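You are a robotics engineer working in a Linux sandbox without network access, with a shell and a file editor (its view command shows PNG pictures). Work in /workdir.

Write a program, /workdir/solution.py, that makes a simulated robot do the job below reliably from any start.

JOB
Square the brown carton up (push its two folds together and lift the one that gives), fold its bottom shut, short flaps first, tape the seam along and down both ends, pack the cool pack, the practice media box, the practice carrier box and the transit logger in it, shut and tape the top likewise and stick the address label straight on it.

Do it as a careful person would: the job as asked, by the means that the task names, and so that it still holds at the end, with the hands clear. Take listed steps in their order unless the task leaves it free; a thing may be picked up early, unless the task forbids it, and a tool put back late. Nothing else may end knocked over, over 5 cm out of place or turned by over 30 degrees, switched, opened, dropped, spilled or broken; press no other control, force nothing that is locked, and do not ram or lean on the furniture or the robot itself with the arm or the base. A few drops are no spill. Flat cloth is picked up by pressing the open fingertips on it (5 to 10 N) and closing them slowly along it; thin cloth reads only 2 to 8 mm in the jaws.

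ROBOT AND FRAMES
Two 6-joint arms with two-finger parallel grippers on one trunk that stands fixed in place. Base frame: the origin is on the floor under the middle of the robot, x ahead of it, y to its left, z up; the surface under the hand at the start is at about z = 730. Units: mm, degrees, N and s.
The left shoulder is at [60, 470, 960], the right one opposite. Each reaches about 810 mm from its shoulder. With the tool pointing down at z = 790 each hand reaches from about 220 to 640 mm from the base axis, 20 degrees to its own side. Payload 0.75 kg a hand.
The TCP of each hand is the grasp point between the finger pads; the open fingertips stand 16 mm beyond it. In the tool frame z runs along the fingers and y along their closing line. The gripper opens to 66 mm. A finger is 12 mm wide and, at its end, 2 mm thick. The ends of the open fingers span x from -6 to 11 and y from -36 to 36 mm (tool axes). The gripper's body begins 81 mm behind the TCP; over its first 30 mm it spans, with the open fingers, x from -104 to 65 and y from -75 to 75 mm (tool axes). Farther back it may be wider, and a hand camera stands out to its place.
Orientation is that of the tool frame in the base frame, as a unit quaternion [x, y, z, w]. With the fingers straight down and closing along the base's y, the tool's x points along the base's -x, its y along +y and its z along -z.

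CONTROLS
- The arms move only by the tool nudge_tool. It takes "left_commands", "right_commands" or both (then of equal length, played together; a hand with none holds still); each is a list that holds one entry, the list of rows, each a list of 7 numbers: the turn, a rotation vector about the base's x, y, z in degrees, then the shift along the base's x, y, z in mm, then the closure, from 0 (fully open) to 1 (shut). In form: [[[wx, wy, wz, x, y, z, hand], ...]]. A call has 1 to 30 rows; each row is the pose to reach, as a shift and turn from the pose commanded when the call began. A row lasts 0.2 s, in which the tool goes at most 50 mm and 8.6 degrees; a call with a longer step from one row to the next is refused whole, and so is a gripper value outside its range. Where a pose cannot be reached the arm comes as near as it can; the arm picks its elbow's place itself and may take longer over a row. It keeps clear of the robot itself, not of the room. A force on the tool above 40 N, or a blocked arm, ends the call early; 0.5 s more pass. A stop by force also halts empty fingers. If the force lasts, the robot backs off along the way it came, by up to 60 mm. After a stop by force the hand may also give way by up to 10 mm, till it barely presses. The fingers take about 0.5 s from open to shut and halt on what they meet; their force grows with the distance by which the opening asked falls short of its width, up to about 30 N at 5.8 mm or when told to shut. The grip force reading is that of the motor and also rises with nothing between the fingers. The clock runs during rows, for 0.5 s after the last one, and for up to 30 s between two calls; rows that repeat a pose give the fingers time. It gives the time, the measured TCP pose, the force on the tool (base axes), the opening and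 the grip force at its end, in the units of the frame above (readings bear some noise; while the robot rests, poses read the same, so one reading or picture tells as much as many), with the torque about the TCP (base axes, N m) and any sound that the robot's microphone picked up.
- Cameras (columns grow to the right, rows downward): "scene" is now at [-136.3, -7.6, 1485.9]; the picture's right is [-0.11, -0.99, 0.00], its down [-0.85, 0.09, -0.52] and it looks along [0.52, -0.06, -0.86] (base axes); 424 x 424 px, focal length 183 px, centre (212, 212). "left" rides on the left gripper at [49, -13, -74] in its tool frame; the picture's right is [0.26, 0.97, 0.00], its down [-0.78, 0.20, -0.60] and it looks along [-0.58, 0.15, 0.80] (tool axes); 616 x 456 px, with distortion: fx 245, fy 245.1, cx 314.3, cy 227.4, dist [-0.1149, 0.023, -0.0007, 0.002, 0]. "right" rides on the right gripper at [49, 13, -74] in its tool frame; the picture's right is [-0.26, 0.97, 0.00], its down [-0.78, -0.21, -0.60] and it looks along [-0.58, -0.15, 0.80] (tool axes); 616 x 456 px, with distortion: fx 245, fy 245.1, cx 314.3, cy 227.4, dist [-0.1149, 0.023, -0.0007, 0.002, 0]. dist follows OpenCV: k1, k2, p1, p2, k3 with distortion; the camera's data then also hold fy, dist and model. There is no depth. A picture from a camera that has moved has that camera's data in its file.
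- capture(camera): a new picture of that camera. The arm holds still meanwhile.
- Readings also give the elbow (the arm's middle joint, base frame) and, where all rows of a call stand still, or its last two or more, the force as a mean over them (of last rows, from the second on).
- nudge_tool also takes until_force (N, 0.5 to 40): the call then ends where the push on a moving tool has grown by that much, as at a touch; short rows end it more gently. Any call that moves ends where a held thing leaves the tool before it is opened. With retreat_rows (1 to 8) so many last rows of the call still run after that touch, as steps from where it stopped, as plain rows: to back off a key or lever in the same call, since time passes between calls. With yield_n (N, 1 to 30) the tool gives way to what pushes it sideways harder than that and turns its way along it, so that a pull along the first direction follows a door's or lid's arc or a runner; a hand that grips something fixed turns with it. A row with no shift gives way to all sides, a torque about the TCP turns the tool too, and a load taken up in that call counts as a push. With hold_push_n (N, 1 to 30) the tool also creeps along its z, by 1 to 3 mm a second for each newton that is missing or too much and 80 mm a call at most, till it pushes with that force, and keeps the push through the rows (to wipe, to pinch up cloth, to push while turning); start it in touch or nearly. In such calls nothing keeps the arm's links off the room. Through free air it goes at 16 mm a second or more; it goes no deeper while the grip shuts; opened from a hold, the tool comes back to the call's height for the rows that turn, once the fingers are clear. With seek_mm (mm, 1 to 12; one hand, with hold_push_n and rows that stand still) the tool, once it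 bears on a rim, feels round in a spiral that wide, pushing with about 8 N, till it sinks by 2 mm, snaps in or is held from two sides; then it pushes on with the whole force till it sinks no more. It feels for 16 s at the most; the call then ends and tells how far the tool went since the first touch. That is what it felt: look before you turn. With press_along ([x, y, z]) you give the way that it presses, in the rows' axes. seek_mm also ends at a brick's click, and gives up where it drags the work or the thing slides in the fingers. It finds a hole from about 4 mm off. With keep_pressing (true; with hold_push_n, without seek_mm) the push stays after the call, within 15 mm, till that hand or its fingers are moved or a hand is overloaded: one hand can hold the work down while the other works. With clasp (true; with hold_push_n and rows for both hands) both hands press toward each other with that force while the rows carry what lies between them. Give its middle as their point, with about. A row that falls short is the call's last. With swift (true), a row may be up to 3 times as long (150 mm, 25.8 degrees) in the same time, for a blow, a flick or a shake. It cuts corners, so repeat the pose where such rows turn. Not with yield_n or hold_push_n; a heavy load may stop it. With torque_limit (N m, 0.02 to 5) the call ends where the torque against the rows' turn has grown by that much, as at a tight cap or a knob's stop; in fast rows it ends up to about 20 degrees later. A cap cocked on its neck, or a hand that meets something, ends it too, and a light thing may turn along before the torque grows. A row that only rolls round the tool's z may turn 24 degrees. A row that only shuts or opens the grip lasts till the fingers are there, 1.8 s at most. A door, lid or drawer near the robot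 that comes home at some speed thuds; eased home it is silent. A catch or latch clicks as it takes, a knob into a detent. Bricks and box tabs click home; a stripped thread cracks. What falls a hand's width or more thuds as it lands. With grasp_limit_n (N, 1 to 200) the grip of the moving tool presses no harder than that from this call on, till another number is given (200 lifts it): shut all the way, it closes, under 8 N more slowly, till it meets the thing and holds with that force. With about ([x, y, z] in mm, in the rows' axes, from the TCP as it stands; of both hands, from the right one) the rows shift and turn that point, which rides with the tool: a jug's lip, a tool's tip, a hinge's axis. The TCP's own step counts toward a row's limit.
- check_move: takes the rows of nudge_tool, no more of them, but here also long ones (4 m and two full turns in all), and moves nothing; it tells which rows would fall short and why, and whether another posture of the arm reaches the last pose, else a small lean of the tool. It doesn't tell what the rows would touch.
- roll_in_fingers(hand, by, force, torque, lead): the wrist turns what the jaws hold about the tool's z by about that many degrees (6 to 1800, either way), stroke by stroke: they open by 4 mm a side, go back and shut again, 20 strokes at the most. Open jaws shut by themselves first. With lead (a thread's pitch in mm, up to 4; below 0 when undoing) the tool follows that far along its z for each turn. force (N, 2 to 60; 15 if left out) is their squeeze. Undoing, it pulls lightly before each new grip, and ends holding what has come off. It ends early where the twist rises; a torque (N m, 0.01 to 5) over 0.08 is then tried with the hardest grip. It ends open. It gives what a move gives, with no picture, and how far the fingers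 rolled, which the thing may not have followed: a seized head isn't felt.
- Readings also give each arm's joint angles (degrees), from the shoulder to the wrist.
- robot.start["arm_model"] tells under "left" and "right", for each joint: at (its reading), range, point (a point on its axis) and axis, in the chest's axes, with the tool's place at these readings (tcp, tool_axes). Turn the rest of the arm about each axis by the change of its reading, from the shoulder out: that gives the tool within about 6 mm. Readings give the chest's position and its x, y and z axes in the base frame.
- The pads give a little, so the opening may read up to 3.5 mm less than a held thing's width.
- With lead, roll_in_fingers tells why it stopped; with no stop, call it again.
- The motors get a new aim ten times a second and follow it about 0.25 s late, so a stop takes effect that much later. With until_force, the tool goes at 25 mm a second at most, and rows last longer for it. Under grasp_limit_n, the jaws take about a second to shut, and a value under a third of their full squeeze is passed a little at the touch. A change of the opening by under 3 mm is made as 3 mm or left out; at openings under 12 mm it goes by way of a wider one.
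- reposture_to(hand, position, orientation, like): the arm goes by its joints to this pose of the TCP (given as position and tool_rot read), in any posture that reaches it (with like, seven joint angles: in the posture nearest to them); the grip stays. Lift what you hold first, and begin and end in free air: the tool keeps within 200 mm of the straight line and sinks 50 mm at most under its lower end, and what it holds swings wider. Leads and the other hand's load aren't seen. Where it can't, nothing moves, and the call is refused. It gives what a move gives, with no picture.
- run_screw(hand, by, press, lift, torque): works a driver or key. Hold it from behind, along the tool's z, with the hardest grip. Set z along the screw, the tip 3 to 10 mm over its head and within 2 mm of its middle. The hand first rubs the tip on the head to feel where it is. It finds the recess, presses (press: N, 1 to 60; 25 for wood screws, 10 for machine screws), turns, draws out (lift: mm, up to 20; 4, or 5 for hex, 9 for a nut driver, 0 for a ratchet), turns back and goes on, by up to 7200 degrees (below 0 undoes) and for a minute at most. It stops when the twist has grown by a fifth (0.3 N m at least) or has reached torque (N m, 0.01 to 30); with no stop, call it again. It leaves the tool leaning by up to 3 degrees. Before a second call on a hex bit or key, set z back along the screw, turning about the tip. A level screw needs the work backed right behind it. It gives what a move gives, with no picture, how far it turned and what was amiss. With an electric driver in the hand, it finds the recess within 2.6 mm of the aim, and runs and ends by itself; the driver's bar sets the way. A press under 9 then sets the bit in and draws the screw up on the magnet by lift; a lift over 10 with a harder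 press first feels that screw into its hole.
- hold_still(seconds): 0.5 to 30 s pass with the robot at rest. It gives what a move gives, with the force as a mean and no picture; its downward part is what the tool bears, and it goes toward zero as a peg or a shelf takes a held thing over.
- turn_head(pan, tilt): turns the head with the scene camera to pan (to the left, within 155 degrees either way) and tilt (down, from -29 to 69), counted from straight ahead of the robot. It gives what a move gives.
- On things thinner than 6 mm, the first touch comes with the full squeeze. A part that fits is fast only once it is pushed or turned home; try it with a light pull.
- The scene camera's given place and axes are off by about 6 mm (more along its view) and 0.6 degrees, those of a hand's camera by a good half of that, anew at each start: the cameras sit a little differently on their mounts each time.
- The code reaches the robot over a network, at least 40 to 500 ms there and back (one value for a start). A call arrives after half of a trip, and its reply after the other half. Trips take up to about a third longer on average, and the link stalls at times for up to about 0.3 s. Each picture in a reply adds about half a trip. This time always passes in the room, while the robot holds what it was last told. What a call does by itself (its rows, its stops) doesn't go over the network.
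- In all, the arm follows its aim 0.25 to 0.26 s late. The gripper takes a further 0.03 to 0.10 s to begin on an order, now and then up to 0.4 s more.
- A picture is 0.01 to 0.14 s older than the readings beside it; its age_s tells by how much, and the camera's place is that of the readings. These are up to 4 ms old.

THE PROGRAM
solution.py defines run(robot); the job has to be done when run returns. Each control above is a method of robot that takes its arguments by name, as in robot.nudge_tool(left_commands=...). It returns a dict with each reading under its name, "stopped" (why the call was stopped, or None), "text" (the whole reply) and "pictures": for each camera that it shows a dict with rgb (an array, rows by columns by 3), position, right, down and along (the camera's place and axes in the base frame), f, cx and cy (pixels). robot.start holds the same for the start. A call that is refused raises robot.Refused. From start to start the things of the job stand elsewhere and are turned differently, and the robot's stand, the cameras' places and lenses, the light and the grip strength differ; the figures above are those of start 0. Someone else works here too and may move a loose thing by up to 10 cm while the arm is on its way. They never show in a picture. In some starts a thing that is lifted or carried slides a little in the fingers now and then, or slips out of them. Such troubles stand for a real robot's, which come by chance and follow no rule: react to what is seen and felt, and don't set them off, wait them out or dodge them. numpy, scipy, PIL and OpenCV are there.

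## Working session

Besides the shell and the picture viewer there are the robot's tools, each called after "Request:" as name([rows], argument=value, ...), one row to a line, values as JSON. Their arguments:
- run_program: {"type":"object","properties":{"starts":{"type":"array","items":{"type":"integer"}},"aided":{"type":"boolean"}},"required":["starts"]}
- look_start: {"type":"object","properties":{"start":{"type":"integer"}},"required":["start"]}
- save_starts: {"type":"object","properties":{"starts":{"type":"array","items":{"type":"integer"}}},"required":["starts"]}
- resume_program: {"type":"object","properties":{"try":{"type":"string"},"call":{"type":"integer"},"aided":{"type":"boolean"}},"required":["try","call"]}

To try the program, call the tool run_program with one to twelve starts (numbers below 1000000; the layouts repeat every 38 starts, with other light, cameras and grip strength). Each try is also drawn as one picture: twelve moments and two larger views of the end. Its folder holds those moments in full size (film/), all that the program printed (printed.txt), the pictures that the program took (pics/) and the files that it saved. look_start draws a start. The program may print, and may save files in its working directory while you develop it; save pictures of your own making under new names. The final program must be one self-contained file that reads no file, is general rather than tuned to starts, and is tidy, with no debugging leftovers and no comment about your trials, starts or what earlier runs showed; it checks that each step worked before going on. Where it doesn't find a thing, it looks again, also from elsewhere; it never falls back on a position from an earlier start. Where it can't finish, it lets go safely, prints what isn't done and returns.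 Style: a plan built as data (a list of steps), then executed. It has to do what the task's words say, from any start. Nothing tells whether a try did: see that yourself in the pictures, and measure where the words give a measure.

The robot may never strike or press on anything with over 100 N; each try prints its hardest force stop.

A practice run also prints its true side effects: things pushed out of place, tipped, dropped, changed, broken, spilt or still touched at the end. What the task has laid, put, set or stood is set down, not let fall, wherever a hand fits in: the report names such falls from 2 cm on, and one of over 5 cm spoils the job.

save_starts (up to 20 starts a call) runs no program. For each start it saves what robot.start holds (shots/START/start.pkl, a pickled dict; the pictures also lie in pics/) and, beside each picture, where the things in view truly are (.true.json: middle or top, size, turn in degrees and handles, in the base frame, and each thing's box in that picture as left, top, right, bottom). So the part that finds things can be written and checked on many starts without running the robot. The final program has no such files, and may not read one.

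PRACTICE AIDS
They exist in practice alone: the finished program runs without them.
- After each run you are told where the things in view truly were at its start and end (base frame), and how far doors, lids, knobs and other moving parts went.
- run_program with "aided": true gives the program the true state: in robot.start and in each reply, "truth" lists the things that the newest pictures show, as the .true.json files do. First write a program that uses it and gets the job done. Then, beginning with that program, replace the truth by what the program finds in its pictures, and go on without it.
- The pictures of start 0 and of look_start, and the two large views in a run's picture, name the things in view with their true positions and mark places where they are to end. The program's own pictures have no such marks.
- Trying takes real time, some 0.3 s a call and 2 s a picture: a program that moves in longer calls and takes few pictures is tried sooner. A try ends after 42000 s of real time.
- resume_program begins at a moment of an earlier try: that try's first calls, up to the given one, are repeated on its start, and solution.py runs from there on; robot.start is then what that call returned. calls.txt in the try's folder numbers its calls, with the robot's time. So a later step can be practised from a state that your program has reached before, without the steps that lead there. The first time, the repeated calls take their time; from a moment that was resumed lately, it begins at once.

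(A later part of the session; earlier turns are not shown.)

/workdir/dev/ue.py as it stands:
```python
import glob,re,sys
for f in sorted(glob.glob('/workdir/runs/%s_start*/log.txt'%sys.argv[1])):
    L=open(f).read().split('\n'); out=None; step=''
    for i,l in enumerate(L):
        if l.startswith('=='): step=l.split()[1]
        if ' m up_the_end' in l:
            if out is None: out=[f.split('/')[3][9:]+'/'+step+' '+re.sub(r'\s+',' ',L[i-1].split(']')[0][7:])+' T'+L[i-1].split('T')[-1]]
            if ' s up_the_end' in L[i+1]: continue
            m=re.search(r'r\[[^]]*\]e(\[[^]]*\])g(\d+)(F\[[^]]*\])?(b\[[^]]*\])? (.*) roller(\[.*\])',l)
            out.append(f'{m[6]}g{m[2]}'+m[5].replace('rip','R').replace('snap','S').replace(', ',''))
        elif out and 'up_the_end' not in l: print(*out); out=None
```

Request:
run_program(starts=[119,153,169,168,56,122], aided=true)

```text
start 119: the program ran to its end; ended at 1474 s after 926 calls; force stops 0; side effects: none; picture: runs/116_start119/film.png
truly, at the start (base frame, mm): brown carton middle [395.0, 20.0, 732.0], turned -128.0 degrees; cool pack middle [336.0, 263.0, 742.0], turned 77.0 degrees; brown carton inside top [360.0, 47.0, 808.0], turned -128.0 degrees; practice media box middle [299.0, 378.0, 749.0], turned -179.0 degrees; practice carrier box middle [446.0, 400.0, 743.0], turned 143.0 degrees; transit logger middle [549.0, 200.0, 739.0], turned 53.0 degrees; address label middle [340.0, -515.0, 806.0], turned -71.0 degrees; brown carton back wall middle [304.0, -99.0, 741.0], turned to 178.0 degrees (shut 90.0, open 0.0); brown carton left wall middle [417.0, 47.0, 738.0], turned to 2.0 degrees (shut 90.0, open 0.0); brown carton back bottom flap middle [233.0, -45.0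, 741.0], turned to 0.0 degrees (shut 90.0, open 0.0); brown carton back top flap middle [374.0, -153.0, 741.0], turned to 0.0 degrees (shut 90.0, open 0.0); brown carton front bottom flap middle [325.0, 74.0, 732.0], turned to 0.0 degrees (shut 90.0, open 0.0); brown carton front top flap middle [466.0, -35.0, 732.0], turned to 0.0 degrees (shut 90.0, open 0.0); brown carton left bottom flap middle [349.0, 99.0, 738.0], turned to 0.0 degrees (shut 90.0, open 0.0); brown carton left top flap middle [484.0, -4.0, 738.0], turned to 0.0 degrees (shut 90.0, open 0.0); blue tape gun middle [441.0, -334.0, 759.0], turned 3.0 degrees
truly, at the end (base frame, mm): brown carton middle [355.0, -146.0, 856.0], turned -67.0 degrees; cool pack middle [571.0, 382.0, 742.0], turned 90.0 degrees; brown carton inside top [425.0, -116.0, 901.0], turned -67.0 degrees; practice media box middle [299.0, 378.0, 749.0], turned -179.0 degrees; practice carrier box middle [446.0, 400.0, 743.0], turned 143.0 degrees; transit logger middle [550.0, 262.0, 739.0], turned 0.0 degrees; address label middle [340.0, -515.0, 806.0], turned -71.0 degrees; brown carton left wall middle [381.0, -14.0, 856.0], turned to 89.5 degrees (shut 90.0, open 0.0); brown carton left bottom flap middle [396.0, -49.0, 903.0], turned to 90.0 degrees (shut 90.0, open 0.0); brown carton right bottom flap middle [455.0, -184.0, 903.0], turned to 90.0 degrees (shut 90.0, open 0.0); brown carton right wall middle [470.0, -219.0, 856.0], turned to 89.5 degrees (shut 90.0, open 0.0); brown carton back bottom flap middle [461.0, -102.0, 907.0], turned to 90.3 degrees (shut 90.0, open 0.0); brown carton front bottom flap middle [390.0, -131.0, 907.0], turned to 90.1 degrees (shut 90.0, open 0.0); brown carton left top flap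 middle [381.0, -14.0, 772.0], turned to 0.0 degrees (shut 90.0, open 0.0); brown carton right top flap middle [470.0, -219.0, 772.0], turned to -0.1 degrees (shut 90.0, open 0.0); blue tape gun middle [448.0, -340.0, 759.0], turned 4.0 degrees
truly, parts that move: brown carton back wall turns from 90 (shut) to 0 (open) degrees: 178 at the start, 45 to 178 on the way, 90.5 at the end; brown carton left wall turns from 90 (shut) to 0 (open) degrees: 2 at the start, 2 to 135 on the way, 89.5 at the end; brown carton back bottom flap turns from 90 (shut) to 0 (open) degrees: 0 at the start, 0 to 90.3 on the way, 90.3 at the end; brown carton back top flap turns from 90 (shut) to 0 (open) degrees: 0 at the start, 0 to 2.9 on the way, 0.2 at the end; brown carton front bottom flap turns from 90 (shut) to 0 (open) degrees: 0 at the start, 0 to 90.3 on the way, 90.1 at the end; brown carton front top flap turns from 90 (shut) to 0 (open) degrees: 0 at the start, -1.9 to 2.3 on the way, 1.2 at the end; brown carton left bottom flap turns from 90 (shut) to 0 (open) degrees: 0 at the start, 0 to 108.5 on the way, 90 at the end; brown carton left top flap turns from 90 (shut) to 0 (open) degrees: 0 at the start, 0 to 0 on the way, 0 at the end
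tape the bottom: the tape has gaps
again: no tape comes off the gun
again2: no tape comes off the gun

start 153: the program ran to its end; ended at 1175 s after 603 calls; force stops 0; side effects: none; picture: runs/116_start153/film.png
truly, at the start (base frame, mm): brown carton middle [344.0, 5.0, 732.0], turned -74.0 degrees; cool pack middle [331.0, 243.0, 742.0], turned 36.0 degrees; brown carton inside top [301.0, -8.0, 808.0], turned -74.0 degrees; practice media box middle [375.0, 427.0, 749.0], turned 167.0 degrees; practice carrier box middle [465.0, 217.0, 743.0], turned 173.0 degrees; transit logger middle [586.0, 330.0, 739.0], turned -126.0 degrees; address label middle [384.0, -530.0, 806.0], turned -83.0 degrees; brown carton back wall middle [386.0, -139.0, 741.0], turned to 178.0 degrees (shut 90.0, open 0.0); brown carton back bottom flap middle [301.0, -164.0, 741.0], turned to 0.0 degrees (shut 90.0, open 0.0); brown carton left wall middle [334.0, 39.0, 738.0], turned to 2.0 degrees (shut 90.0, open 0.0); brown carton front bottom flap middle [259.0, -20.0, 732.0], turned to 0.0 degrees (shut 90.0, open 0.0); brown carton back top flap middle [472.0, -114.0, 741.0], turned to 0.0 degrees (shut 90.0, open 0.0); brown carton left bottom flap middle [253.0, 15.0, 738.0], turned to 0.0 degrees (shut 90.0, open 0.0); brown carton front top flap middle [429.0, 30.0, 732.0], turned to 0.0 degrees (shut 90.0, open 0.0); brown carton left top flap middle [416.0, 63.0, 738.0], turned to 0.0 degrees (shut 90.0, open 0.0); blue tape gun middle [426.0, -329.0, 759.0], turned 20.0 degrees
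truly, at the end (base frame, mm): brown carton middle [360.0, -146.0, 856.0], turned -69.0 degrees; cool pack middle [467.0, 296.0, 742.0], turned -44.0 degrees; brown carton inside top [431.0, -118.0, 901.0], turned -69.0 degrees; practice media box middle [375.0, 425.0, 749.0], turned 167.0 degrees; practice carrier box middle [524.0, 445.0, 743.0], turned -179.0 degrees; transit logger middle [586.0, 330.0, 739.0], turned -126.0 degrees; address label middle [384.0, -530.0, 806.0], turned -83.0 degrees; brown carton right wall middle [472.0, -223.0, 856.0], turned to 89.5 degrees (shut 90.0, open 0.0); brown carton right bottom flap middle [458.0, -187.0, 903.0], turned to 90.0 degrees (shut 90.0, open 0.0); brown carton left wall middle [392.0, -14.0, 856.0], turned to 89.5 degrees (shut 90.0, open 0.0); brown carton left bottom flap middle [405.0, -50.0, 903.0], turned to 90.0 degrees (shut 90.0, open 0.0); brown carton front bottom flap middle [395.0, -132.0, 907.0], turned to 90.1 degrees (shut 90.0, open 0.0); blue tape gun middle [431.0, -330.0, 759.0], turned 21.0 degrees; brown carton right top flap middle [472.0, -223.0, 772.0], turned to 0.0 degrees (shut 90.0, open 0.0); brown carton back bottom flap middle [468.0, -105.0, 907.0], turned to 90.3 degrees (shut 90.0, open 0.0); brown carton left top flap middle [392.0, -14.0, 772.0], turned to 0.0 degrees (shut 90.0, open 0.0)
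truly, parts that move: brown carton back wall turns from 90 (shut) to 0 (open) degrees: 178 at the start, 45 to 178 on the way, 90.5 at the end; brown carton back bottom flap turns from 90 (shut) to 0 (open) degrees: 0 at the start, 0 to 90.3 on the way, 90.3 at the end; brown carton left wall turns from 90 (shut) to 0 (open) degrees: 2 at the start, 2 to 135 on the way, 89.5 at the end; brown carton front bottom flap turns from 90 (shut) to 0 (open) degrees: 0 at the start, 0 to 90.3 on the way, 90.1 at the end; brown carton back top flap turns from 90 (shut) to 0 (open) degrees: 0 at the start, -0.4 to 2.7 on the way, 1 at the end; brown carton left bottom flap turns from 90 (shut) to 0 (open) degrees: 0 at the start, 0 to 108.3 on the way, 90 at the end; brown carton front top flap turns from 90 (shut) to 0 (open) degrees: 0 at the start, -1.6 to 2.6 on the way, 0.4 at the end; brown carton left top flap turns from 90 (shut) to 0 (open) degrees: 0 at the start, 0 to 0 on the way, 0 at the end

start 169: the program ran to its end; ended at 231 s after 150 calls; force stops 0; side effects: none; picture: runs/116_start169/film.png
truly, at the start (base frame, mm): brown carton middle [389.0, -73.0, 732.0], turned -81.0 degrees; cool pack middle [428.0, 172.0, 742.0], turned 39.0 degrees; brown carton inside top [345.0, -80.0, 808.0], turned -81.0 degrees; practice media box middle [403.0, 315.0, 749.0], turned 99.0 degrees; practice carrier box middle [548.0, 163.0, 743.0], turned 98.0 degrees; transit logger middle [291.0, 179.0, 739.0], turned -119.0 degrees; address label middle [357.0, -603.0, 806.0], turned -87.0 degrees; brown carton back wall middle [412.0, -221.0, 741.0], turned to 178.0 degrees (shut 90.0, open 0.0); brown carton back top flap middle [500.0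, -207.0, 741.0], turned to 0.0 degrees (shut 90.0, open 0.0); brown carton back bottom flap middle [324.0, -235.0, 741.0], turned to 0.0 degrees (shut 90.0, open 0.0); blue tape gun middle [491.0, -424.0, 759.0], turned 5.0 degrees; brown carton front top flap middle [477.0, -59.0, 732.0], turned to 0.0 degrees (shut 90.0, open 0.0); brown carton left wall middle [383.0, -38.0, 738.0], turned to 2.0 degrees (shut 90.0, open 0.0); brown carton front bottom flap middle [301.0, -87.0, 732.0], turned to 0.0 degrees (shut 90.0, open 0.0); brown carton left top flap middle [467.0, -25.0, 738.0], turned to 0.0 degrees (shut 90.0, open 0.0); brown carton left bottom flap middle [299.0, -52.0, 738.0], turned to 0.0 degrees (shut 90.0, open 0.0)
truly, at the end (base frame, mm): brown carton middle [398.0, -20.0, 732.0], turned -90.0 degrees; cool pack middle [569.0, 261.0, 742.0], turned 0.0 degrees; brown carton inside top [353.0, -20.0, 808.0], turned -90.0 degrees; practice media box middle [403.0, 315.0, 749.0], turned 99.0 degrees; practice carrier box middle [542.0, 338.0, 743.0], turned 0.0 degrees; transit logger middle [307.0, 293.0, 739.0], turned 91.0 degrees; address label middle [357.0, -603.0, 806.0], turned -87.0 degrees; label feeder middle [383.0, -602.0, 767.0], turned -87.0 degrees; blue tape gun middle [491.0, -424.0, 759.0], turned 5.0 degrees; brown carton right bottom flap middle [314.0, -205.0, 735.0], turned to 0.3 degrees (shut 90.0, open 0.0); brown carton right wall middle [399.0, -205.0, 734.0], turned to 2.0 degrees (shut 90.0, open 0.0); brown carton right top flap middle [484.0, -204.0, 734.0], turned to 0.1 degrees (shut 90.0, open 0.0); brown carton back bottom flap middle [310.0, -170.0, 741.0], turned to 0.0 degrees (shut 90.0, open 0.0); brown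 carton back wall middle [399.0, -170.0, 741.0], turned to 178.0 degrees (shut 90.0, open 0.0); brown carton back top flap middle [487.0, -169.0, 741.0], turned to 0.0 degrees (shut 90.0, open 0.0); brown carton left bottom flap middle [313.0, 15.0, 738.0], turned to 0.0 degrees (shut 90.0, open 0.0)
truly, parts that move: brown carton back wall turns from 90 (shut) to 0 (open) degrees: 178 at the start, 177.6 to 178 on the way, 178 at the end; brown carton back top flap turns from 90 (shut) to 0 (open) degrees: 0 at the start, 0 to 0 on the way, 0 at the end; brown carton back bottom flap turns from 90 (shut) to 0 (open) degrees: 0 at the start, 0 to 0 on the way, 0 at the end; brown carton front top flap turns from 90 (shut) to 0 (open) degrees: 0 at the start, 0 to 0.1 on the way, 0.1 at the end; brown carton left wall turns from 90 (shut) to 0 (open) degrees: 2 at the start, 2 to 2.4 on the way, 2 at the end; brown carton front bottom flap turns from 90 (shut) to 0 (open) degrees: 0 at the start, 0 to 0.4 on the way, 0.4 at the end; brown carton left top flap turns from 90 (shut) to 0 (open) degrees: 0 at the start, 0 to 0 on the way, 0 at the end; brown carton left bottom flap turns from 90 (shut) to 0 (open) degrees: 0 at the start, 0 to 0 on the way, 0 at the end
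open the flat carton: neither fold gave
open the flat carton: neither fold gave
GAVE UP at 1

start 168: the program ran to its end; ended at 994 s after 626 calls; force stops 0; side effects: none; picture: runs/116_start168/film.png
truly, at the start (base frame, mm): brown carton middle [370.0, -65.0, 732.0], turned -90.0 degrees; cool pack middle [404.0, 352.0, 742.0], turned 96.0 degrees; brown carton inside top [325.0, -65.0, 808.0], turned -90.0 degrees; practice media box middle [285.0, 332.0, 749.0], turned -175.0 degrees; practice carrier box middle [471.0, 323.0, 743.0], turned -92.0 degrees; transit logger middle [493.0, 140.0, 739.0], turned 63.0 degrees; address label middle [325.0, -585.0, 806.0], turned -90.0 degrees; brown carton back wall middle [370.0, -215.0, 741.0], turned to 178.0 degrees (shut 90.0, open 0.0); brown carton back bottom flap middle [281.0, -215.0, 741.0], turned to 0.0 degrees (shut 90.0, open 0.0); brown carton front bottom flap middle [281.0, -65.0, 732.0], turned to 0.0 degrees (shut 90.0, open 0.0); brown carton left bottom flap middle [285.0, -30.0, 738.0], turned to 0.0 degrees (shut 90.0, open 0.0); brown carton left wall middle [370.0, -30.0, 738.0], turned to 2.0 degrees (shut 90.0, open 0.0); brown carton back top flap middle [459.0, -215.0, 741.0], turned to 0.0 degrees (shut 90.0, open 0.0); brown carton front top flap middle [459.0, -65.0, 732.0], turned to 0.0 degrees (shut 90.0, open 0.0); brown carton left top flap middle [455.0, -30.0, 738.0], turned to 0.0 degrees (shut 90.0, open 0.0); blue tape gun middle [394.0, -441.0, 759.0], turned 10.0 degrees
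truly, at the end (base frame, mm): brown carton middle [360.0, -154.0, 856.0], turned -66.0 degrees; cool pack middle [404.0, 352.0, 742.0], turned 96.0 degrees; brown carton inside top [430.0, -122.0, 901.0], turned -66.0 degrees; practice media box middle [285.0, 332.0, 749.0], turned -175.0 degrees; practice carrier box middle [471.0, 323.0, 743.0], turned -92.0 degrees; transit logger middle [569.0, 346.0, 739.0], turned 90.0 degrees; address label middle [325.0, -585.0, 806.0], turned -90.0 degrees; brown carton left wall middle [385.0, -21.0, 856.0], turned to 89.6 degrees (shut 90.0, open 0.0); brown carton right wall middle [477.0, -224.0, 856.0], turned to 89.6 degrees (shut 90.0, open 0.0); brown carton left bottom flap middle [400.0, -55.0, 903.0], turned to 90.0 degrees (shut 90.0, open 0.0); brown carton right bottom flap middle [461.0, -190.0, 903.0], turned to 90.0 degrees (shut 90.0, open 0.0); brown carton front bottom flap middle [395.0, -138.0, 907.0], turned to 90.2 degrees (shut 90.0, open 0.0); brown carton back bottom flap middle [466.0, -107.0, 907.0], turned to 90.3 degrees (shut 90.0, open 0.0); brown carton left top flap middle [385.0, -21.0, 772.0], turned to 0.1 degrees (shut 90.0, open 0.0); brown carton right top flap middle [477.0, -225.0, 772.0], turned to 0.0 degrees (shut 90.0, open 0.0); brown carton back wall middle [501.0, -91.0, 856.0], turned to 90.4 degrees (shut 90.0, open 0.0)
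truly, parts that move: brown carton back wall turns from 90 (shut) to 0 (open) degrees: 178 at the start, 45 to 178 on the way, 90.4 at the end; brown carton back bottom flap turns from 90 (shut) to 0 (open) degrees: 0 at the start, 0 to 90.3 on the way, 90.3 at the end; brown carton front bottom flap turns from 90 (shut) to 0 (open) degrees: 0 at the start, 0 to 90.3 on the way, 90.2 at the end; brown carton left bottom flap turns from 90 (shut) to 0 (open) degrees: 0 at the start, 0 to 109 on the way, 90 at the end; brown carton left wall turns from 90 (shut) to 0 (open) degrees: 2 at the start, 2 to 135 on the way, 89.6 at the end; brown carton back top flap turns from 90 (shut) to 0 (open) degrees: 0 at the start, -1.6 to 4.2 on the way, 1.8 at the end; brown carton front top flap turns from 90 (shut) to 0 (open) degrees: 0 at the start, -2.9 to 3.3 on the way, -0.5 at the end; brown carton left top flap turns from 90 (shut) to 0 (open) degrees: 0 at the start, 0 to 0.1 on the way, 0.1 at the end
open the flat carton: neither fold gave

start 56: the program ran to its end; ended at 677 s after 449 calls; force stops 0; side effects: none; picture: runs/116_start56/film.png
truly, at the start (base frame, mm): brown carton middle [442.0, 77.0, 732.0], turned -99.0 degrees; cool pack middle [413.0, 399.0, 742.0], turned -87.0 degrees; brown carton inside top [398.0, 84.0, 808.0], turned -99.0 degrees; practice media box middle [492.0, 517.0, 749.0], turned -47.0 degrees; practice carrier box middle [490.0, 285.0, 743.0], turned 168.0 degrees; transit logger middle [301.0, 316.0, 739.0], turned -87.0 degrees; address label middle [411.0, -482.0, 806.0], turned -98.0 degrees; brown carton back bottom flap middle [332.0, -57.0, 741.0], turned to 0.0 degrees (shut 90.0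, open 0.0); brown carton back wall middle [419.0, -71.0, 741.0], turned to 178.0 degrees (shut 90.0, open 0.0); brown carton front bottom flap middle [355.0, 91.0, 732.0], turned to 0.0 degrees (shut 90.0, open 0.0); brown carton left bottom flap middle [364.0, 125.0, 738.0], turned to 0.0 degrees (shut 90.0, open 0.0); brown carton left wall middle [448.0, 112.0, 738.0], turned to 2.0 degrees (shut 90.0, open 0.0); brown carton left top flap middle [532.0, 99.0, 738.0], turned to 0.0 degrees (shut 90.0, open 0.0); brown carton back top flap middle [507.0, -84.0, 741.0], turned to 0.0 degrees (shut 90.0, open 0.0); brown carton front top flap middle [530.0, 64.0, 732.0], turned to 0.0 degrees (shut 90.0, open 0.0); carton leaflet middle [770.0, 123.0, 863.0], turned -94.0 degrees
truly, at the end (base frame, mm): brown carton middle [362.0, -144.0, 856.0], turned -68.0 degrees; cool pack middle [413.0, 399.0, 742.0], turned -87.0 degrees; brown carton inside top [433.0, -115.0, 901.0], turned -68.0 degrees; practice media box middle [492.0, 517.0, 749.0], turned -47.0 degrees; practice carrier box middle [490.0, 285.0, 743.0], turned 168.0 degrees; transit logger middle [301.0, 316.0, 739.0], turned -87.0 degrees; address label middle [411.0, -482.0, 806.0], turned -98.0 degrees; brown carton right wall middle [476.0, -218.0, 856.0], turned to 89.7 degrees (shut 90.0, open 0.0); brown carton right bottom flap middle [462.0, -183.0, 903.0], turned to 90.0 degrees (shut 90.0, open 0.0); brown carton left wall middle [391.0, -11.0, 856.0], turned to 89.7 degrees (shut 90.0, open 0.0); brown carton left bottom flap middle [406.0, -47.0, 903.0], turned to 90.0 degrees (shut 90.0, open 0.0); blue tape gun middle [459.0, -319.0, 759.0], turned -5.0 degrees; brown carton front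 bottom flap middle [398.0, -129.0, 907.0], turned to 90.1 degrees (shut 90.0, open 0.0); brown carton back bottom flap middle [469.0, -100.0, 907.0], turned to 90.3 degrees (shut 90.0, open 0.0); brown carton left top flap middle [391.0, -11.0, 772.0], turned to 0.0 degrees (shut 90.0, open 0.0); brown carton right top flap middle [476.0, -218.0, 772.0], turned to -0.0 degrees (shut 90.0, open 0.0)
truly, parts that move: brown carton back bottom flap turns from 90 (shut) to 0 (open) degrees: 0 at the start, 0 to 90.4 on the way, 90.3 at the end; brown carton back wall turns from 90 (shut) to 0 (open) degrees: 178 at the start, 45 to 178 on the way, 90.3 at the end; brown carton front bottom flap turns from 90 (shut) to 0 (open) degrees: 0 at the start, 0 to 90.3 on the way, 90.1 at the end; brown carton left bottom flap turns from 90 (shut) to 0 (open) degrees: 0 at the start, 0 to 108.3 on the way, 90 at the end; brown carton left wall turns from 90 (shut) to 0 (open) degrees: 2 at the start, 2 to 135 on the way, 89.7 at the end; brown carton left top flap turns from 90 (shut) to 0 (open) degrees: 0 at the start, 0 to 0 on the way, 0 at the end; brown carton back top flap turns from 90 (shut) to 0 (open) degrees: 0 at the start, -1 to 3.6 on the way, 1.7 at the end; brown carton front top flap turns from 90 (shut) to 0 (open) degrees: 0 at the start, -2.4 to 3 on the way, -0 at the end
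tape the bottom: the tape has gaps
tape the bottom: the tape has gaps
GAVE UP at 7

start 122: the program ran to its end; ended at 748 s after 414 calls; force stops 0; side effects: none; picture: runs/116_start122/film.png
truly, at the start (base frame, mm): cool pack middle [427.0, 391.0, 742.0], turned 11.0 degrees; brown carton inside top [247.0, 26.0, 808.0], turned -81.0 degrees; practice media box middle [261.0, 434.0, 749.0], turned 133.0 degrees; practice carrier box middle [345.0, 239.0, 743.0], turned 42.0 degrees; transit logger middle [484.0, 134.0, 739.0], turned -47.0 degrees; address label middle [268.0, -507.0, 806.0], turned -110.0 degrees; brown carton back top flap middle [403.0, -101.0, 741.0], turned to 0.0 degrees (shut 90.0, open 0.0); brown carton back wall middle [315.0, -115.0, 741.0], turned to 178.0 degrees (shut 90.0, open 0.0); brown carton front top flap middle [379.0, 47.0, 732.0], turned to 0.0 degrees (shut 90.0, open 0.0); brown carton left top flap middle [369.0, 81.0, 738.0], turned to 0.0 degrees (shut 90.0, open 0.0); brown carton left wall middle [286.0, 67.0, 738.0], turned to 2.0 degrees (shut 90.0, open 0.0); brown carton back bottom flap middle [228.0, -129.0, 741.0], turned to 0.0 degrees (shut 90.0, open 0.0); brown carton left bottom flap middle [202.0, 54.0, 738.0], turned to 0.0 degrees (shut 90.0, open 0.0); blue tape gun middle [436.0, -337.0, 759.0], turned 1.0 degrees; carton leaflet middle [737.0, 43.0, 863.0], turned -82.0 degrees
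truly, at the end (base frame, mm): brown carton middle [345.0, -130.0, 856.0], turned -70.0 degrees; cool pack middle [427.0, 391.0, 742.0], turned 11.0 degrees; brown carton inside top [417.0, -104.0, 901.0], turned -70.0 degrees; practice media box middle [261.0, 434.0, 749.0], turned 133.0 degrees; practice carrier box middle [569.0, 416.0, 743.0], turned 91.0 degrees; transit logger middle [544.0, 277.0, 739.0], turned -90.0 degrees; address label middle [268.0, -507.0, 806.0], turned -110.0 degrees; brown carton right bottom flap middle [443.0, -174.0, 903.0], turned to 90.0 degrees (shut 90.0, open 0.0); brown carton right wall middle [456.0, -210.0, 856.0], turned to 89.4 degrees (shut 90.0, open 0.0); brown carton left wall middle [380.0, 1.0, 856.0], turned to 89.4 degrees (shut 90.0, open 0.0); brown carton left bottom flap middle [393.0, -35.0, 903.0], turned to 90.0 degrees (shut 90.0, open 0.0); brown carton back bottom flap middle [454.0, -92.0, 907.0], turned to 90.3 degrees (shut 90.0, open 0.0); brown carton front bottom flap middle [381.0, -117.0, 907.0], turned to 90.2 degrees (shut 90.0, open 0.0); brown carton left top flap middle [380.0, 1.0, 772.0], turned to -0.0 degrees (shut 90.0, open 0.0); brown carton right top flap middle [456.0, -210.0, 772.0], turned to 0.0 degrees (shut 90.0, open 0.0); blue tape gun middle [442.0, -340.0, 759.0], turned 2.0 degrees
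truly, parts that move: brown carton back top flap turns from 90 (shut) to 0 (open) degrees: 0 at the start, -1.4 to 4.4 on the way, 2.1 at the end; brown carton back wall turns from 90 (shut) to 0 (open) degrees: 178 at the start, 45 to 178 on the way, 90.6 at the end; brown carton front top flap turns from 90 (shut) to 0 (open) degrees: 0 at the start, -2.3 to 3.5 on the way, -0.8 at the end; brown carton left top flap turns from 90 (shut) to 0 (open) degrees: 0 at the start, 0 to 0 on the way, -0 at the end; brown carton left wall turns from 90 (shut) to 0 (open) degrees: 2 at the start, 2 to 135 on the way, 89.4 at the end; brown carton back bottom flap turns from 90 (shut) to 0 (open) degrees: 0 at the start, 0 to 90.3 on the way, 90.3 at the end; brown carton left bottom flap turns from 90 (shut) to 0 (open) degrees: 0 at the start, 0 to 108.2 on the way, 90 at the end; brown carton front bottom flap turns from 90 (shut) to 0 (open) degrees: 0 at the start, 0 to 90.3 on the way, 90.2 at the end
tape the bottom: no tape comes off the gun
tape the bottom: the tape has gaps
GAVE UP at 7
```

```bash
cd /workdir && grep -n "bare\|^!!" runs/116_start*/log.txt | cut -c9-150; python3 dev/ue.py 116 | cut -c1-200; grep -h "take_gun.*g2[0-9]" runs/116_start*/log.txt | sed -E 's/ l\[.* r\[/ r[/' | cut -c1-70 | grep -v roller | paste - - 
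```

```text
_start119/log.txt:243:  bare [(113.5, -40)]
_start119/log.txt:244:!! the tape has gaps
_start119/log.txt:398:  bare []
_start119/log.txt:442:!! no tape comes off the gun
_start119/log.txt:557:  bare []
_start119/log.txt:601:!! no tape comes off the gun
_start119/log.txt:752:  bare []
_start122/log.txt:190:!! no tape comes off the gun
_start122/log.txt:306:  bare [(113.5, -40)]
_start122/log.txt:307:!! the tape has gaps
_start153/log.txt:259:  bare []
_start153/log.txt:356:  bare []
_start153/log.txt:481:  bare []
_start168/log.txt:51:!! neither fold gave
_start168/log.txt:256:  bare []
_start168/log.txt:385:  bare []
_start168/log.txt:490:  bare []
_start169/log.txt:83:!! neither fold gave
_start169/log.txt:102:!! neither fold gave
_start56/log.txt:210:  bare [(113.5, -40)]
_start56/log.txt:211:!! the tape has gaps
_start56/log.txt:338:  bare [(113.5, -40)]
_start56/log.txt:339:!! the tape has gaps
119/7 -0.2 1.4 T[4 -1 14 3 0] [0 -127 -50]g19 [-2 -118 -51]g20 [-5 -102 -7]g21RR
119/7 3.8 1.  T[4 -1 12 6 0] [-1 -128 -51]g20 [-3 -118 -52]g20 [-5 -102 -7]g22R [-6 -123 -52]g20 [-7 -118 -52]g20 [-8 -101 -9]g22RR
119/8 -5.9 2.8 T[4 -1 15 -3 0] [-1 -131 -52]g19 [-2 -121 -51]g20 [-3 -104 -8]g22R [-5 -131 -52]g19 [-6 -119 -51]g20 [-6 -104 -7]g21 [3 -131 -52]g19 [1 -117 -51]g20 [0 -104 -9]g21
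119/8 -13.8 2.1 T[0 -1 18 -7 1] [-1 -130 -51]g19 [-2 -121 -51]g19 [-3 -107 -7]g21RR
119/9 -1.6 1.9 T[6 -1 15 2 0] [-1 -129 -51]g19 [-2 -118 -51]g20 [-3 -101 -8]g22R [-5 -127 -51]g19 [-5 -120 -50]g20 [-9 -103 -9]g21R [4 -128 -51]g19 [2 -118 -52]g20 [-1 -101 -9]g21
119/9 -2.8 1.4 T[5 -2 15 0 0] [-2 -128 -51]g19 [-3 -119 -51]g20 [-5 -102 -9]g21RR
122/7 3.9 1.1 T[0 0 9 6 -1] [-2 -128 -52]g20 [-3 -118 -52]g20 [-4 -104 -9]g22R [-5 -126 -51]g20 [-6 -119 -51]g20 [-8 -104 -8]g22R [3 -126 -52]g20 [2 -120 -52]g20 [1 -103 -8]g22R
122/7 4.8 0.8 T[0 0 9 7 0] [-1 -127 -52]g20 [-3 -117 -52]g20 [-3 -101 -3]g22RR
153/7 9.5 2.4 T[0 -1 13 12 1] [1 -129 -48]g20 [-1 -122 -48]g20R [-1 -107 1]g21RR
153/8 9.6 2.  T[0 -1 13 12 1] [-1 -130 -52]g20 [-3 -118 -53]g21R [-5 -110 -6]g22R
153/9 9.5 2.9 T[0 -1 13 12 1] [-1 -131 -53]g20 [-2 -122 -53]g21R [-3 -114 -6]g21R
168/7 4.8 1.6 T[5 2 10 7 0] [-1 -128 -50]g19 [-3 -119 -51]g20 [-2 -104 -6]g21RR
168/8 5.8 1.9 T[6 2 11 8 0] [0 -129 -51]g19 [-2 -120 -52]g20 [-3 -104 -9]g21RR
168/9 6. 1.1 T[3 2 11 8 -1] [0 -128 -52]g19 [-3 -119 -54]g20 [-4 -105 -10]g21RR
56/7 4.9 0.8 T[2 2 10 7 0] [1 -127 -47]g19 [-1 -117 -48]g20R [-2 -103 2]g21RR
56/7 4.3 0.9 T[-2 0 10 5 0] [-1 -128 -51]g20 [-2 -120 -51]g20 [-6 -102 -7]g22RR
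238 317 m take_gun:1808 r[391 -357 -1]e[0 0 0]g20  	365 522 m take_gun:1808 r[395 -356 -1]e[2 -1 0]g20  
532 786 m take_gun:1808 r[395 -356 -2]e[0 0 0]g20  	606 927 m take_gun:1808 r[406 -364 -2]e[0 0 0]g20  
724 1116 m take_gun:1808 r[395 -363 -2]e[0 0 0]g20  	810 1272 m take_gun:1808 r[407 -362 -1]e[0 0 0]g20  
239 385 m take_gun:1808 r[396 -357 0]e[0 -1 0]g20  	311 545 m take_gun:1808 r[409 -354 0]e[0 1 0]g20  
241 426 m take_gun:1808 r[384 -365 0]e[0 0 0]g20  	374 690 m take_gun:1808 r[386 -368 0]e[0 -1 0]g20  
485 921 m take_gun:1808 r[389 -364 0]e[0 1 1]g20  	247 359 m take_gun:1808 r[369 -465 6]e[0 0 0]g22  
253 367 m take_gun:1808 r[360 -466 3]e[-1 0 0]g20  	389 590 m take_gun:1808 r[374 -461 6]e[0 0 0]g22  
395 598 m take_gun:1808 r[363 -464 3]e[0 0 0]g20  	531 821 m take_gun:1808 r[371 -460 6]e[0 1 0]g22  
536 828 m take_gun:1808 r[365 -463 3]e[0 0 0]g20  	202 268 m take_gun:1808 r[401 -337 2]e[-1 1 0]g20  
326 466 m take_gun:1808 r[409 -339 2]e[0 0 0]g20b[0 -8 2 0 1 3]  	329 475 m take_gun:1811 r[183 -354 274]e[-2 -1 4]g20b[0 -8 2 0 1 3]  r
```

```bash
cd /workdir && python3 dev/ue.py 113 | cut -c1-170; echo; python3 dev/ue.py 114 | grep "^119\|^153\|^168\|^169" | cut -c1-200; cat dev/dw2.py | head -30
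```

```text
119/7 6.5 1.1 T[7 -1 13 9 0] [-2 -128 -50]g20 [-2 -118 -50]g20 [-6 -101 -7]g22RR
119/7 2.5 1.5 T[8 -1 15 6 1] [-1 -128 -52]g19 [-3 -121 -53]g19 [-6 -101 -9]g21RR
119/7 5.8 1.1 T[4 -1 12 9 -1] [0 -128 -52]g20 [-3 -118 -53]g20 [-5 -100 -8]g22RR
119/7 6. 0.5 T[4 -1 13 9 -1] [-1 -127 -49]g20 [-4 -117 -51]g20 [-7 -100 -5]g22RR
119/7 6. 1.3 T[4 -1 12 8 -1] [0 -127 -51]g20 [-2 -118 -53]g20 [-6 -101 -8]g22RR
119/17 3.9 1.5 T[3 -1 13 6 1] [-1 -127 -50]g19 [-2 -118 -50]g20R [-4 -110 -5]g21R
122/7 5. 0.6 T[0 1 10 7 -1] [-2 -128 -52]g20 [-5 -120 -52]g20R [-7 -110 -6]g21RR
122/17 5.8 2.3 T[3 0 12 8 1] [0 -129 -49]g19 [1 -120 -47]g20R [-2 -111 -3]g21RR
155/7 5.2 0.5 T[1 4 13 7 0] [-1 -129 -51]g20 [-3 -121 -51]g20R [-6 -116 -7]g20RR
155/17 -2.5 1.3 T[-3 3 11 -2 0] [0 -128 -50]g20 [-1 -123 -51]g20R [-2 -118 -4]g20RR
159/7 4.4 1.4 T[6 -1 11 6 0] [0 -130 -51]g20 [-3 -122 -52]g20R [-5 -117 -8]g20RR
159/17  0.9 -0.1 T[-1 -1 11 1 -1] [-1 -126 -51]g20 [0 -119 -50]g20R [-3 -116 -8]g20RR
161/7 5. 1.6 T[-1 0 11 6 1] [0 -128 -51]g20 [-2 -122 -52]g20R [-4 -114 -7]g21RR
161/17 5.8 1.1 T[7 1 12 8 -1] [1 -129 -50]g19 [0 -120 -50]g20R [-2 -114 -5]g20RR
163/7 -2.2 1.6 T[4 1 15 1 0] [0 -130 -52]g18 [-2 -124 -53]g19R [-5 -118 -10]g19RR
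163/7 3.3 0.8 T[4 0 12 5 -1] [-1 -129 -52]g20 [-3 -121 -52]g20R [-6 -117 -8]g20RR
163/17 3.4 0.6 T[2 0 12 5 0] [-1 -129 -51]g20 [-2 -121 -51]g20R [-3 -115 -6]g20RR
165/7 4.8 0.7 T[1 1 11 6 0] [-2 -126 -52]g20 [-4 -120 -53]g20R [-6 -114 -8]g20RR
165/17 5.2 0.8 T[2 2 11 7 0] [0 -127 -51]g20 [-1 -120 -50]g20R [-4 -116 -5]g20RR
167/7 5.9 0.8 T[5 0 13 8 -1] [-2 -130 -51]g20 [-4 -121 -51]g20R [-7 -113 -7]g20RR
167/17 4.2 1.4 T[4 0 12 7 -1] [0 -129 -50]g20 [0 -122 -49]g20R [-3 -116 -3]g20RR
168/7 0.3 0.8 T[-2 0 8 -1 0] [-1 -127 -52]g20 [-3 -119 -52]g20R [-6 -113 -10]g21RR
168/17 11.6 -6.7 T[-2 1 7 7 0] [-2 -112 -49]g22 [-3 -103 -48]g22 [-4 -98 -3]g22 [-6 -112 -49]g22 [-8 -102 -50]g22 [-8 -98 -3]g22 [4 -113 -49]g22 [1 -100 -49]g22 [-2 -96 -
168/17 6. 0.7 T[1 1 10 7 0] [0 -128 -50]g20 [0 -118 -50]g20R [-3 -114 -7]g20RR
169/7 -1.6 1.  T[0 2 0 -3 0] [-2 -127 -48]g22 [-4 -115 -48]g22 [-8 -98 -3]g24R [-5 -125 -50]g22 [-7 -115 -51]g22 [-11 -98 -4]g24 [4 -125 -49]g22 [1 -114 -50]g22 [-2 -98 -
169/7  8.7 -0.1 T[-3 1 2 7 0] [-1 -127 -48]g22 [-2 -114 -48]g23 [-7 -95 -3]g24R [-4 -124 -53]g22 [-7 -116 -55]g22 [-9 -97 -7]g23 [4 -118 -51]g22 [3 -109 -51]g22 [0 -95 -9
169/7 13.6 0.  T[-4 2 1 6 1] [1 -126 -47]g22 [-1 -115 -47]g22 [-6 -96 -1]g24 [-4 -125 -51]g22 [-8 -116 -52]g22 [-12 -97 -5]g24R [2 -123 -50]g22 [0 -115 -51]g22 [-4 -96 -6
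169/7 15.1 0.6 T[1 2 2 13 0] [2 -126 -50]g22 [-1 -114 -51]g23 [-5 -94 -5]g24R [-2 -122 -51]g22 [-5 -109 -51]g22 [-9 -96 -4]g23R [3 -116 -50]g22 [0 -109 -51]g22 [-2 -98 -4
169/7 2.6 0.4 T[1 2 2 1 0] [1 -128 -51]g22 [-1 -115 -52]g22 [-3 -99 -8]g24R [-2 -124 -52]g22 [-4 -117 -53]g22 [-9 -98 -7]g23 [5 -120 -45]g22 [3 -110 -46]g22 [-1 -97 0]g23
56/7 6.2 0.4 T[3 1 10 8 -1] [0 -126 -48]g19 [-2 -118 -49]g20R [-4 -108 -3]g21RR
56/7 6.4 0.9 T[3 2 10 8 0] [-1 -129 -48]g19 [-3 -120 -48]g20R [-4 -108 2]g21RR
56/17 -2.2 2.1 T[0 2 9 -2 0] [1 -132 -47]g19 [-1 -122 -48]g20R [-2 -111 -2]g21R
95/7 8.8 1.4 T[0 1 12 10 -1] [-2 -128 -49]g20 [-2 -124 -49]g20R [-3 -110 3]g21RR
95/17 3.8 0.8 T[1 1 11 6 0] [0 -128 -47]g20 [-1 -121 -47]g20R [-1 -114 0]g20RRR

119/7 7.2 2.2 T[10 -2 13 10 1] [-2 -129 -52]g19 [-4 -119 -53]g20 [-7 -100 -8]g22RR
119/17 1.3 1.8 T[7 -2 12 3 0] [0 -128 -51]g20 [-1 -121 -51]g20 [-4 -102 -7]g22R [-4 -124 -51]g20 [-4 -118 -51]g20 [-8 -103 -8]g22 [4 -124 -50]g20 [4 -117 -49]g20 [0 -103 -7]g22
119/17 2. 1.6 T[9 -2 12 4 0] [-1 -128 -50]g19 [-3 -119 -50]g20 [-5 -103 -6]g21RR
119/17 -9.8 2.6 T[9 -1 18 -7 1] [0 -131 -52]g19 [-2 -122 -52]g20R [0 -108 -4]g20R
119/17 -1.2 1.8 T[9 -2 13 1 0] [1 -131 -49]g19 [0 -120 -49]g20R [-3 -112 -6]g21R
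119/17 2.7 2.  T[11 -1 12 5 0] [0 -129 -51]g20 [-1 -120 -50]g20 [-6 -103 -5]g22RR
153/7  2.9 -5.7 T[12 0 13 16 1] [-3 -114 -50]g19 [-5 -102 -50]g19 [-9 -98 -7]g19 [-7 -114 -51]g19 [-12 -100 -52]g19 [-12 -98 -5]g19 [2 -113 -54]g19 [-1 -101 -54]g19 [-3 -98 -10]g19
153/7 6.5 0.7 T[4 1 11 9 -1] [-2 -128 -51]g20 [-4 -119 -52]g20 [-8 -103 -8]g22RR
153/17 -1.2 1.5 T[3 0 12 1 0] [1 -127 -49]g19 [-1 -119 -50]g20 [-5 -103 -7]g22R [-3 -123 -48]g20 [-6 -115 -49]g20 [-9 -101 -5]g22R [4 -121 -47]g20 [2 -116 -48]g20 [1 -102 -3]g21
153/17 -1.9 1.5 T[6 0 12 0 0] [-3 -127 -51]g20 [-3 -119 -50]g20R [-6 -107 -6]g21 [-6 -123 -49]g20 [-6 -118 -49]g20 [-9 -101 -6]g22R [2 -121 -50]g20 [1 -115 -50]g20 [-3 -101 -5]g22
153/17 -0.9 1.6 T[8 0 12 2 0] [-1 -128 -51]g19 [-3 -118 -50]g20 [-5 -101 -6]g22R [-5 -125 -51]g20 [-5 -118 -50]g20 [-9 -102 -7]g22R [3 -123 -49]g20 [2 -116 -48]g20 [-3 -101 -5]g22
153/17 -9.9 1.7 T[10 0 16 -7 0] [-2 -127 -53]g19 [-2 -121 -52]g19 [-5 -105 -6]g21R [-4 -127 -52]g19 [-4 -118 -50]g19 [-8 -104 -8]g21 [6 -126 -44]g19 [6 -117 -44]g19 [2 -101 2]g21
153/17 -3.3 1.8 T[4 0 12 -2 0] [1 -128 -51]g20 [-1 -120 -51]g20 [-2 -103 -6]g22RR
168/7 5.6 1.6 T[5 3 10 8 0] [-1 -130 -51]g19 [-3 -121 -52]g20R [-6 -112 -10]g21RR
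168/17 0.9 1.8 T[4 2 10 3 0] [-1 -129 -50]g19 [-3 -121 -51]g20R [-5 -111 -6]g20RR
169/7 5.3 1.4 T[6 3 8 7 0] [-2 -128 -51]g19 [-5 -120 -53]g20 [-7 -99 -7]g22RR
169/17 2.1 1.5 T[5 3 9 4 0] [2 -129 -47]g19 [2 -120 -46]g20R [2 -108 4]g21RR
import re,sys,glob
for f in sorted(sum((glob.glob(f'/workdir/runs/{r}*/log.txt') for r in sys.argv[1:]),[])):
    L=open(f).read().splitlines(); seq=[]; out=[]
    for l in L+['0 0 m x:1']:
        if not re.match(r'\d',l):
            if 'STOP' in l and seq: seq.append('STOP')
            continue
        if 'down_the_end' in l:
            r=l[l.index(' r['):]; e=re.search(r'e\[(\S+) (\S+) (\S+)\]',r); F=re.search(r'F\[(\S+) (\S+) (\S+?)\]',r); R=re.search(r' R\[(\S+) (\S+) (\S+?)\]',r); b=re.search(r'roller\[(\S+) (\S+) (\S+?)\]',r)
            seq.append(f"{b[2]}{'/%s,%s,%s'%R.groups() if R else ''}e{e[3]}{'F'+F[2] if F else ''}{'*'*r.count('rip')}")
        elif seq: print(f.split('/')[3].replace('_start',':'),*seq[1:7]); seq=[]
```

```bash
cd /workdir && python3 dev/dw2.py 116 | cut -c1-260
```

```text
116:119 132e4 130e2 130e-4 127e-6* 121e-11*
116:119 131e4 122e-2 121e-4 119e-6* 112e-8
116:119 132e6 124e4 122e-5 118e-3 111e-5F21* 102e-9*
116:119 132e6 126e-3 124e-5 121e-5 119e-4* 111e-5*
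116:119 134e8 129e6 128e1 128e-4* 122e-8
116:119 133e9 127e6 126e-1 123e-1F21 119e-2F21* 109e-6*
116:122 134e6 125e0 124e-4F21 122e-4F20 120e-5* 112e-6*
116:153 133e3 127e5 127e0* 126e-5* 121e-8*
116:153 132e8 126e6 124e-2F22* 123e-5 118e-8*
116:153 134e11 123e11 120e1F21 118e0 115e0* 106e-3
116:153 131e8 123e4 121e-1F21 118e0F22* 108e-6*
116:168 132e5 121e-3 119e-4 117e-5* 115e-7*
116:168 132e9 127e3* 127e-1 126e-5 124e-6*
116:168 133e10 122e4 119e-1 118e-2 117e-2* 112e-5*
116:56 131e6 124e3 121e-2 120e-3* 115e-6*
116:56 131e-2 126e-11* 125e-13 125e-17* 119e-15
116:56 134e8 124e2* 122e-3 120e-4 114e-8*
```

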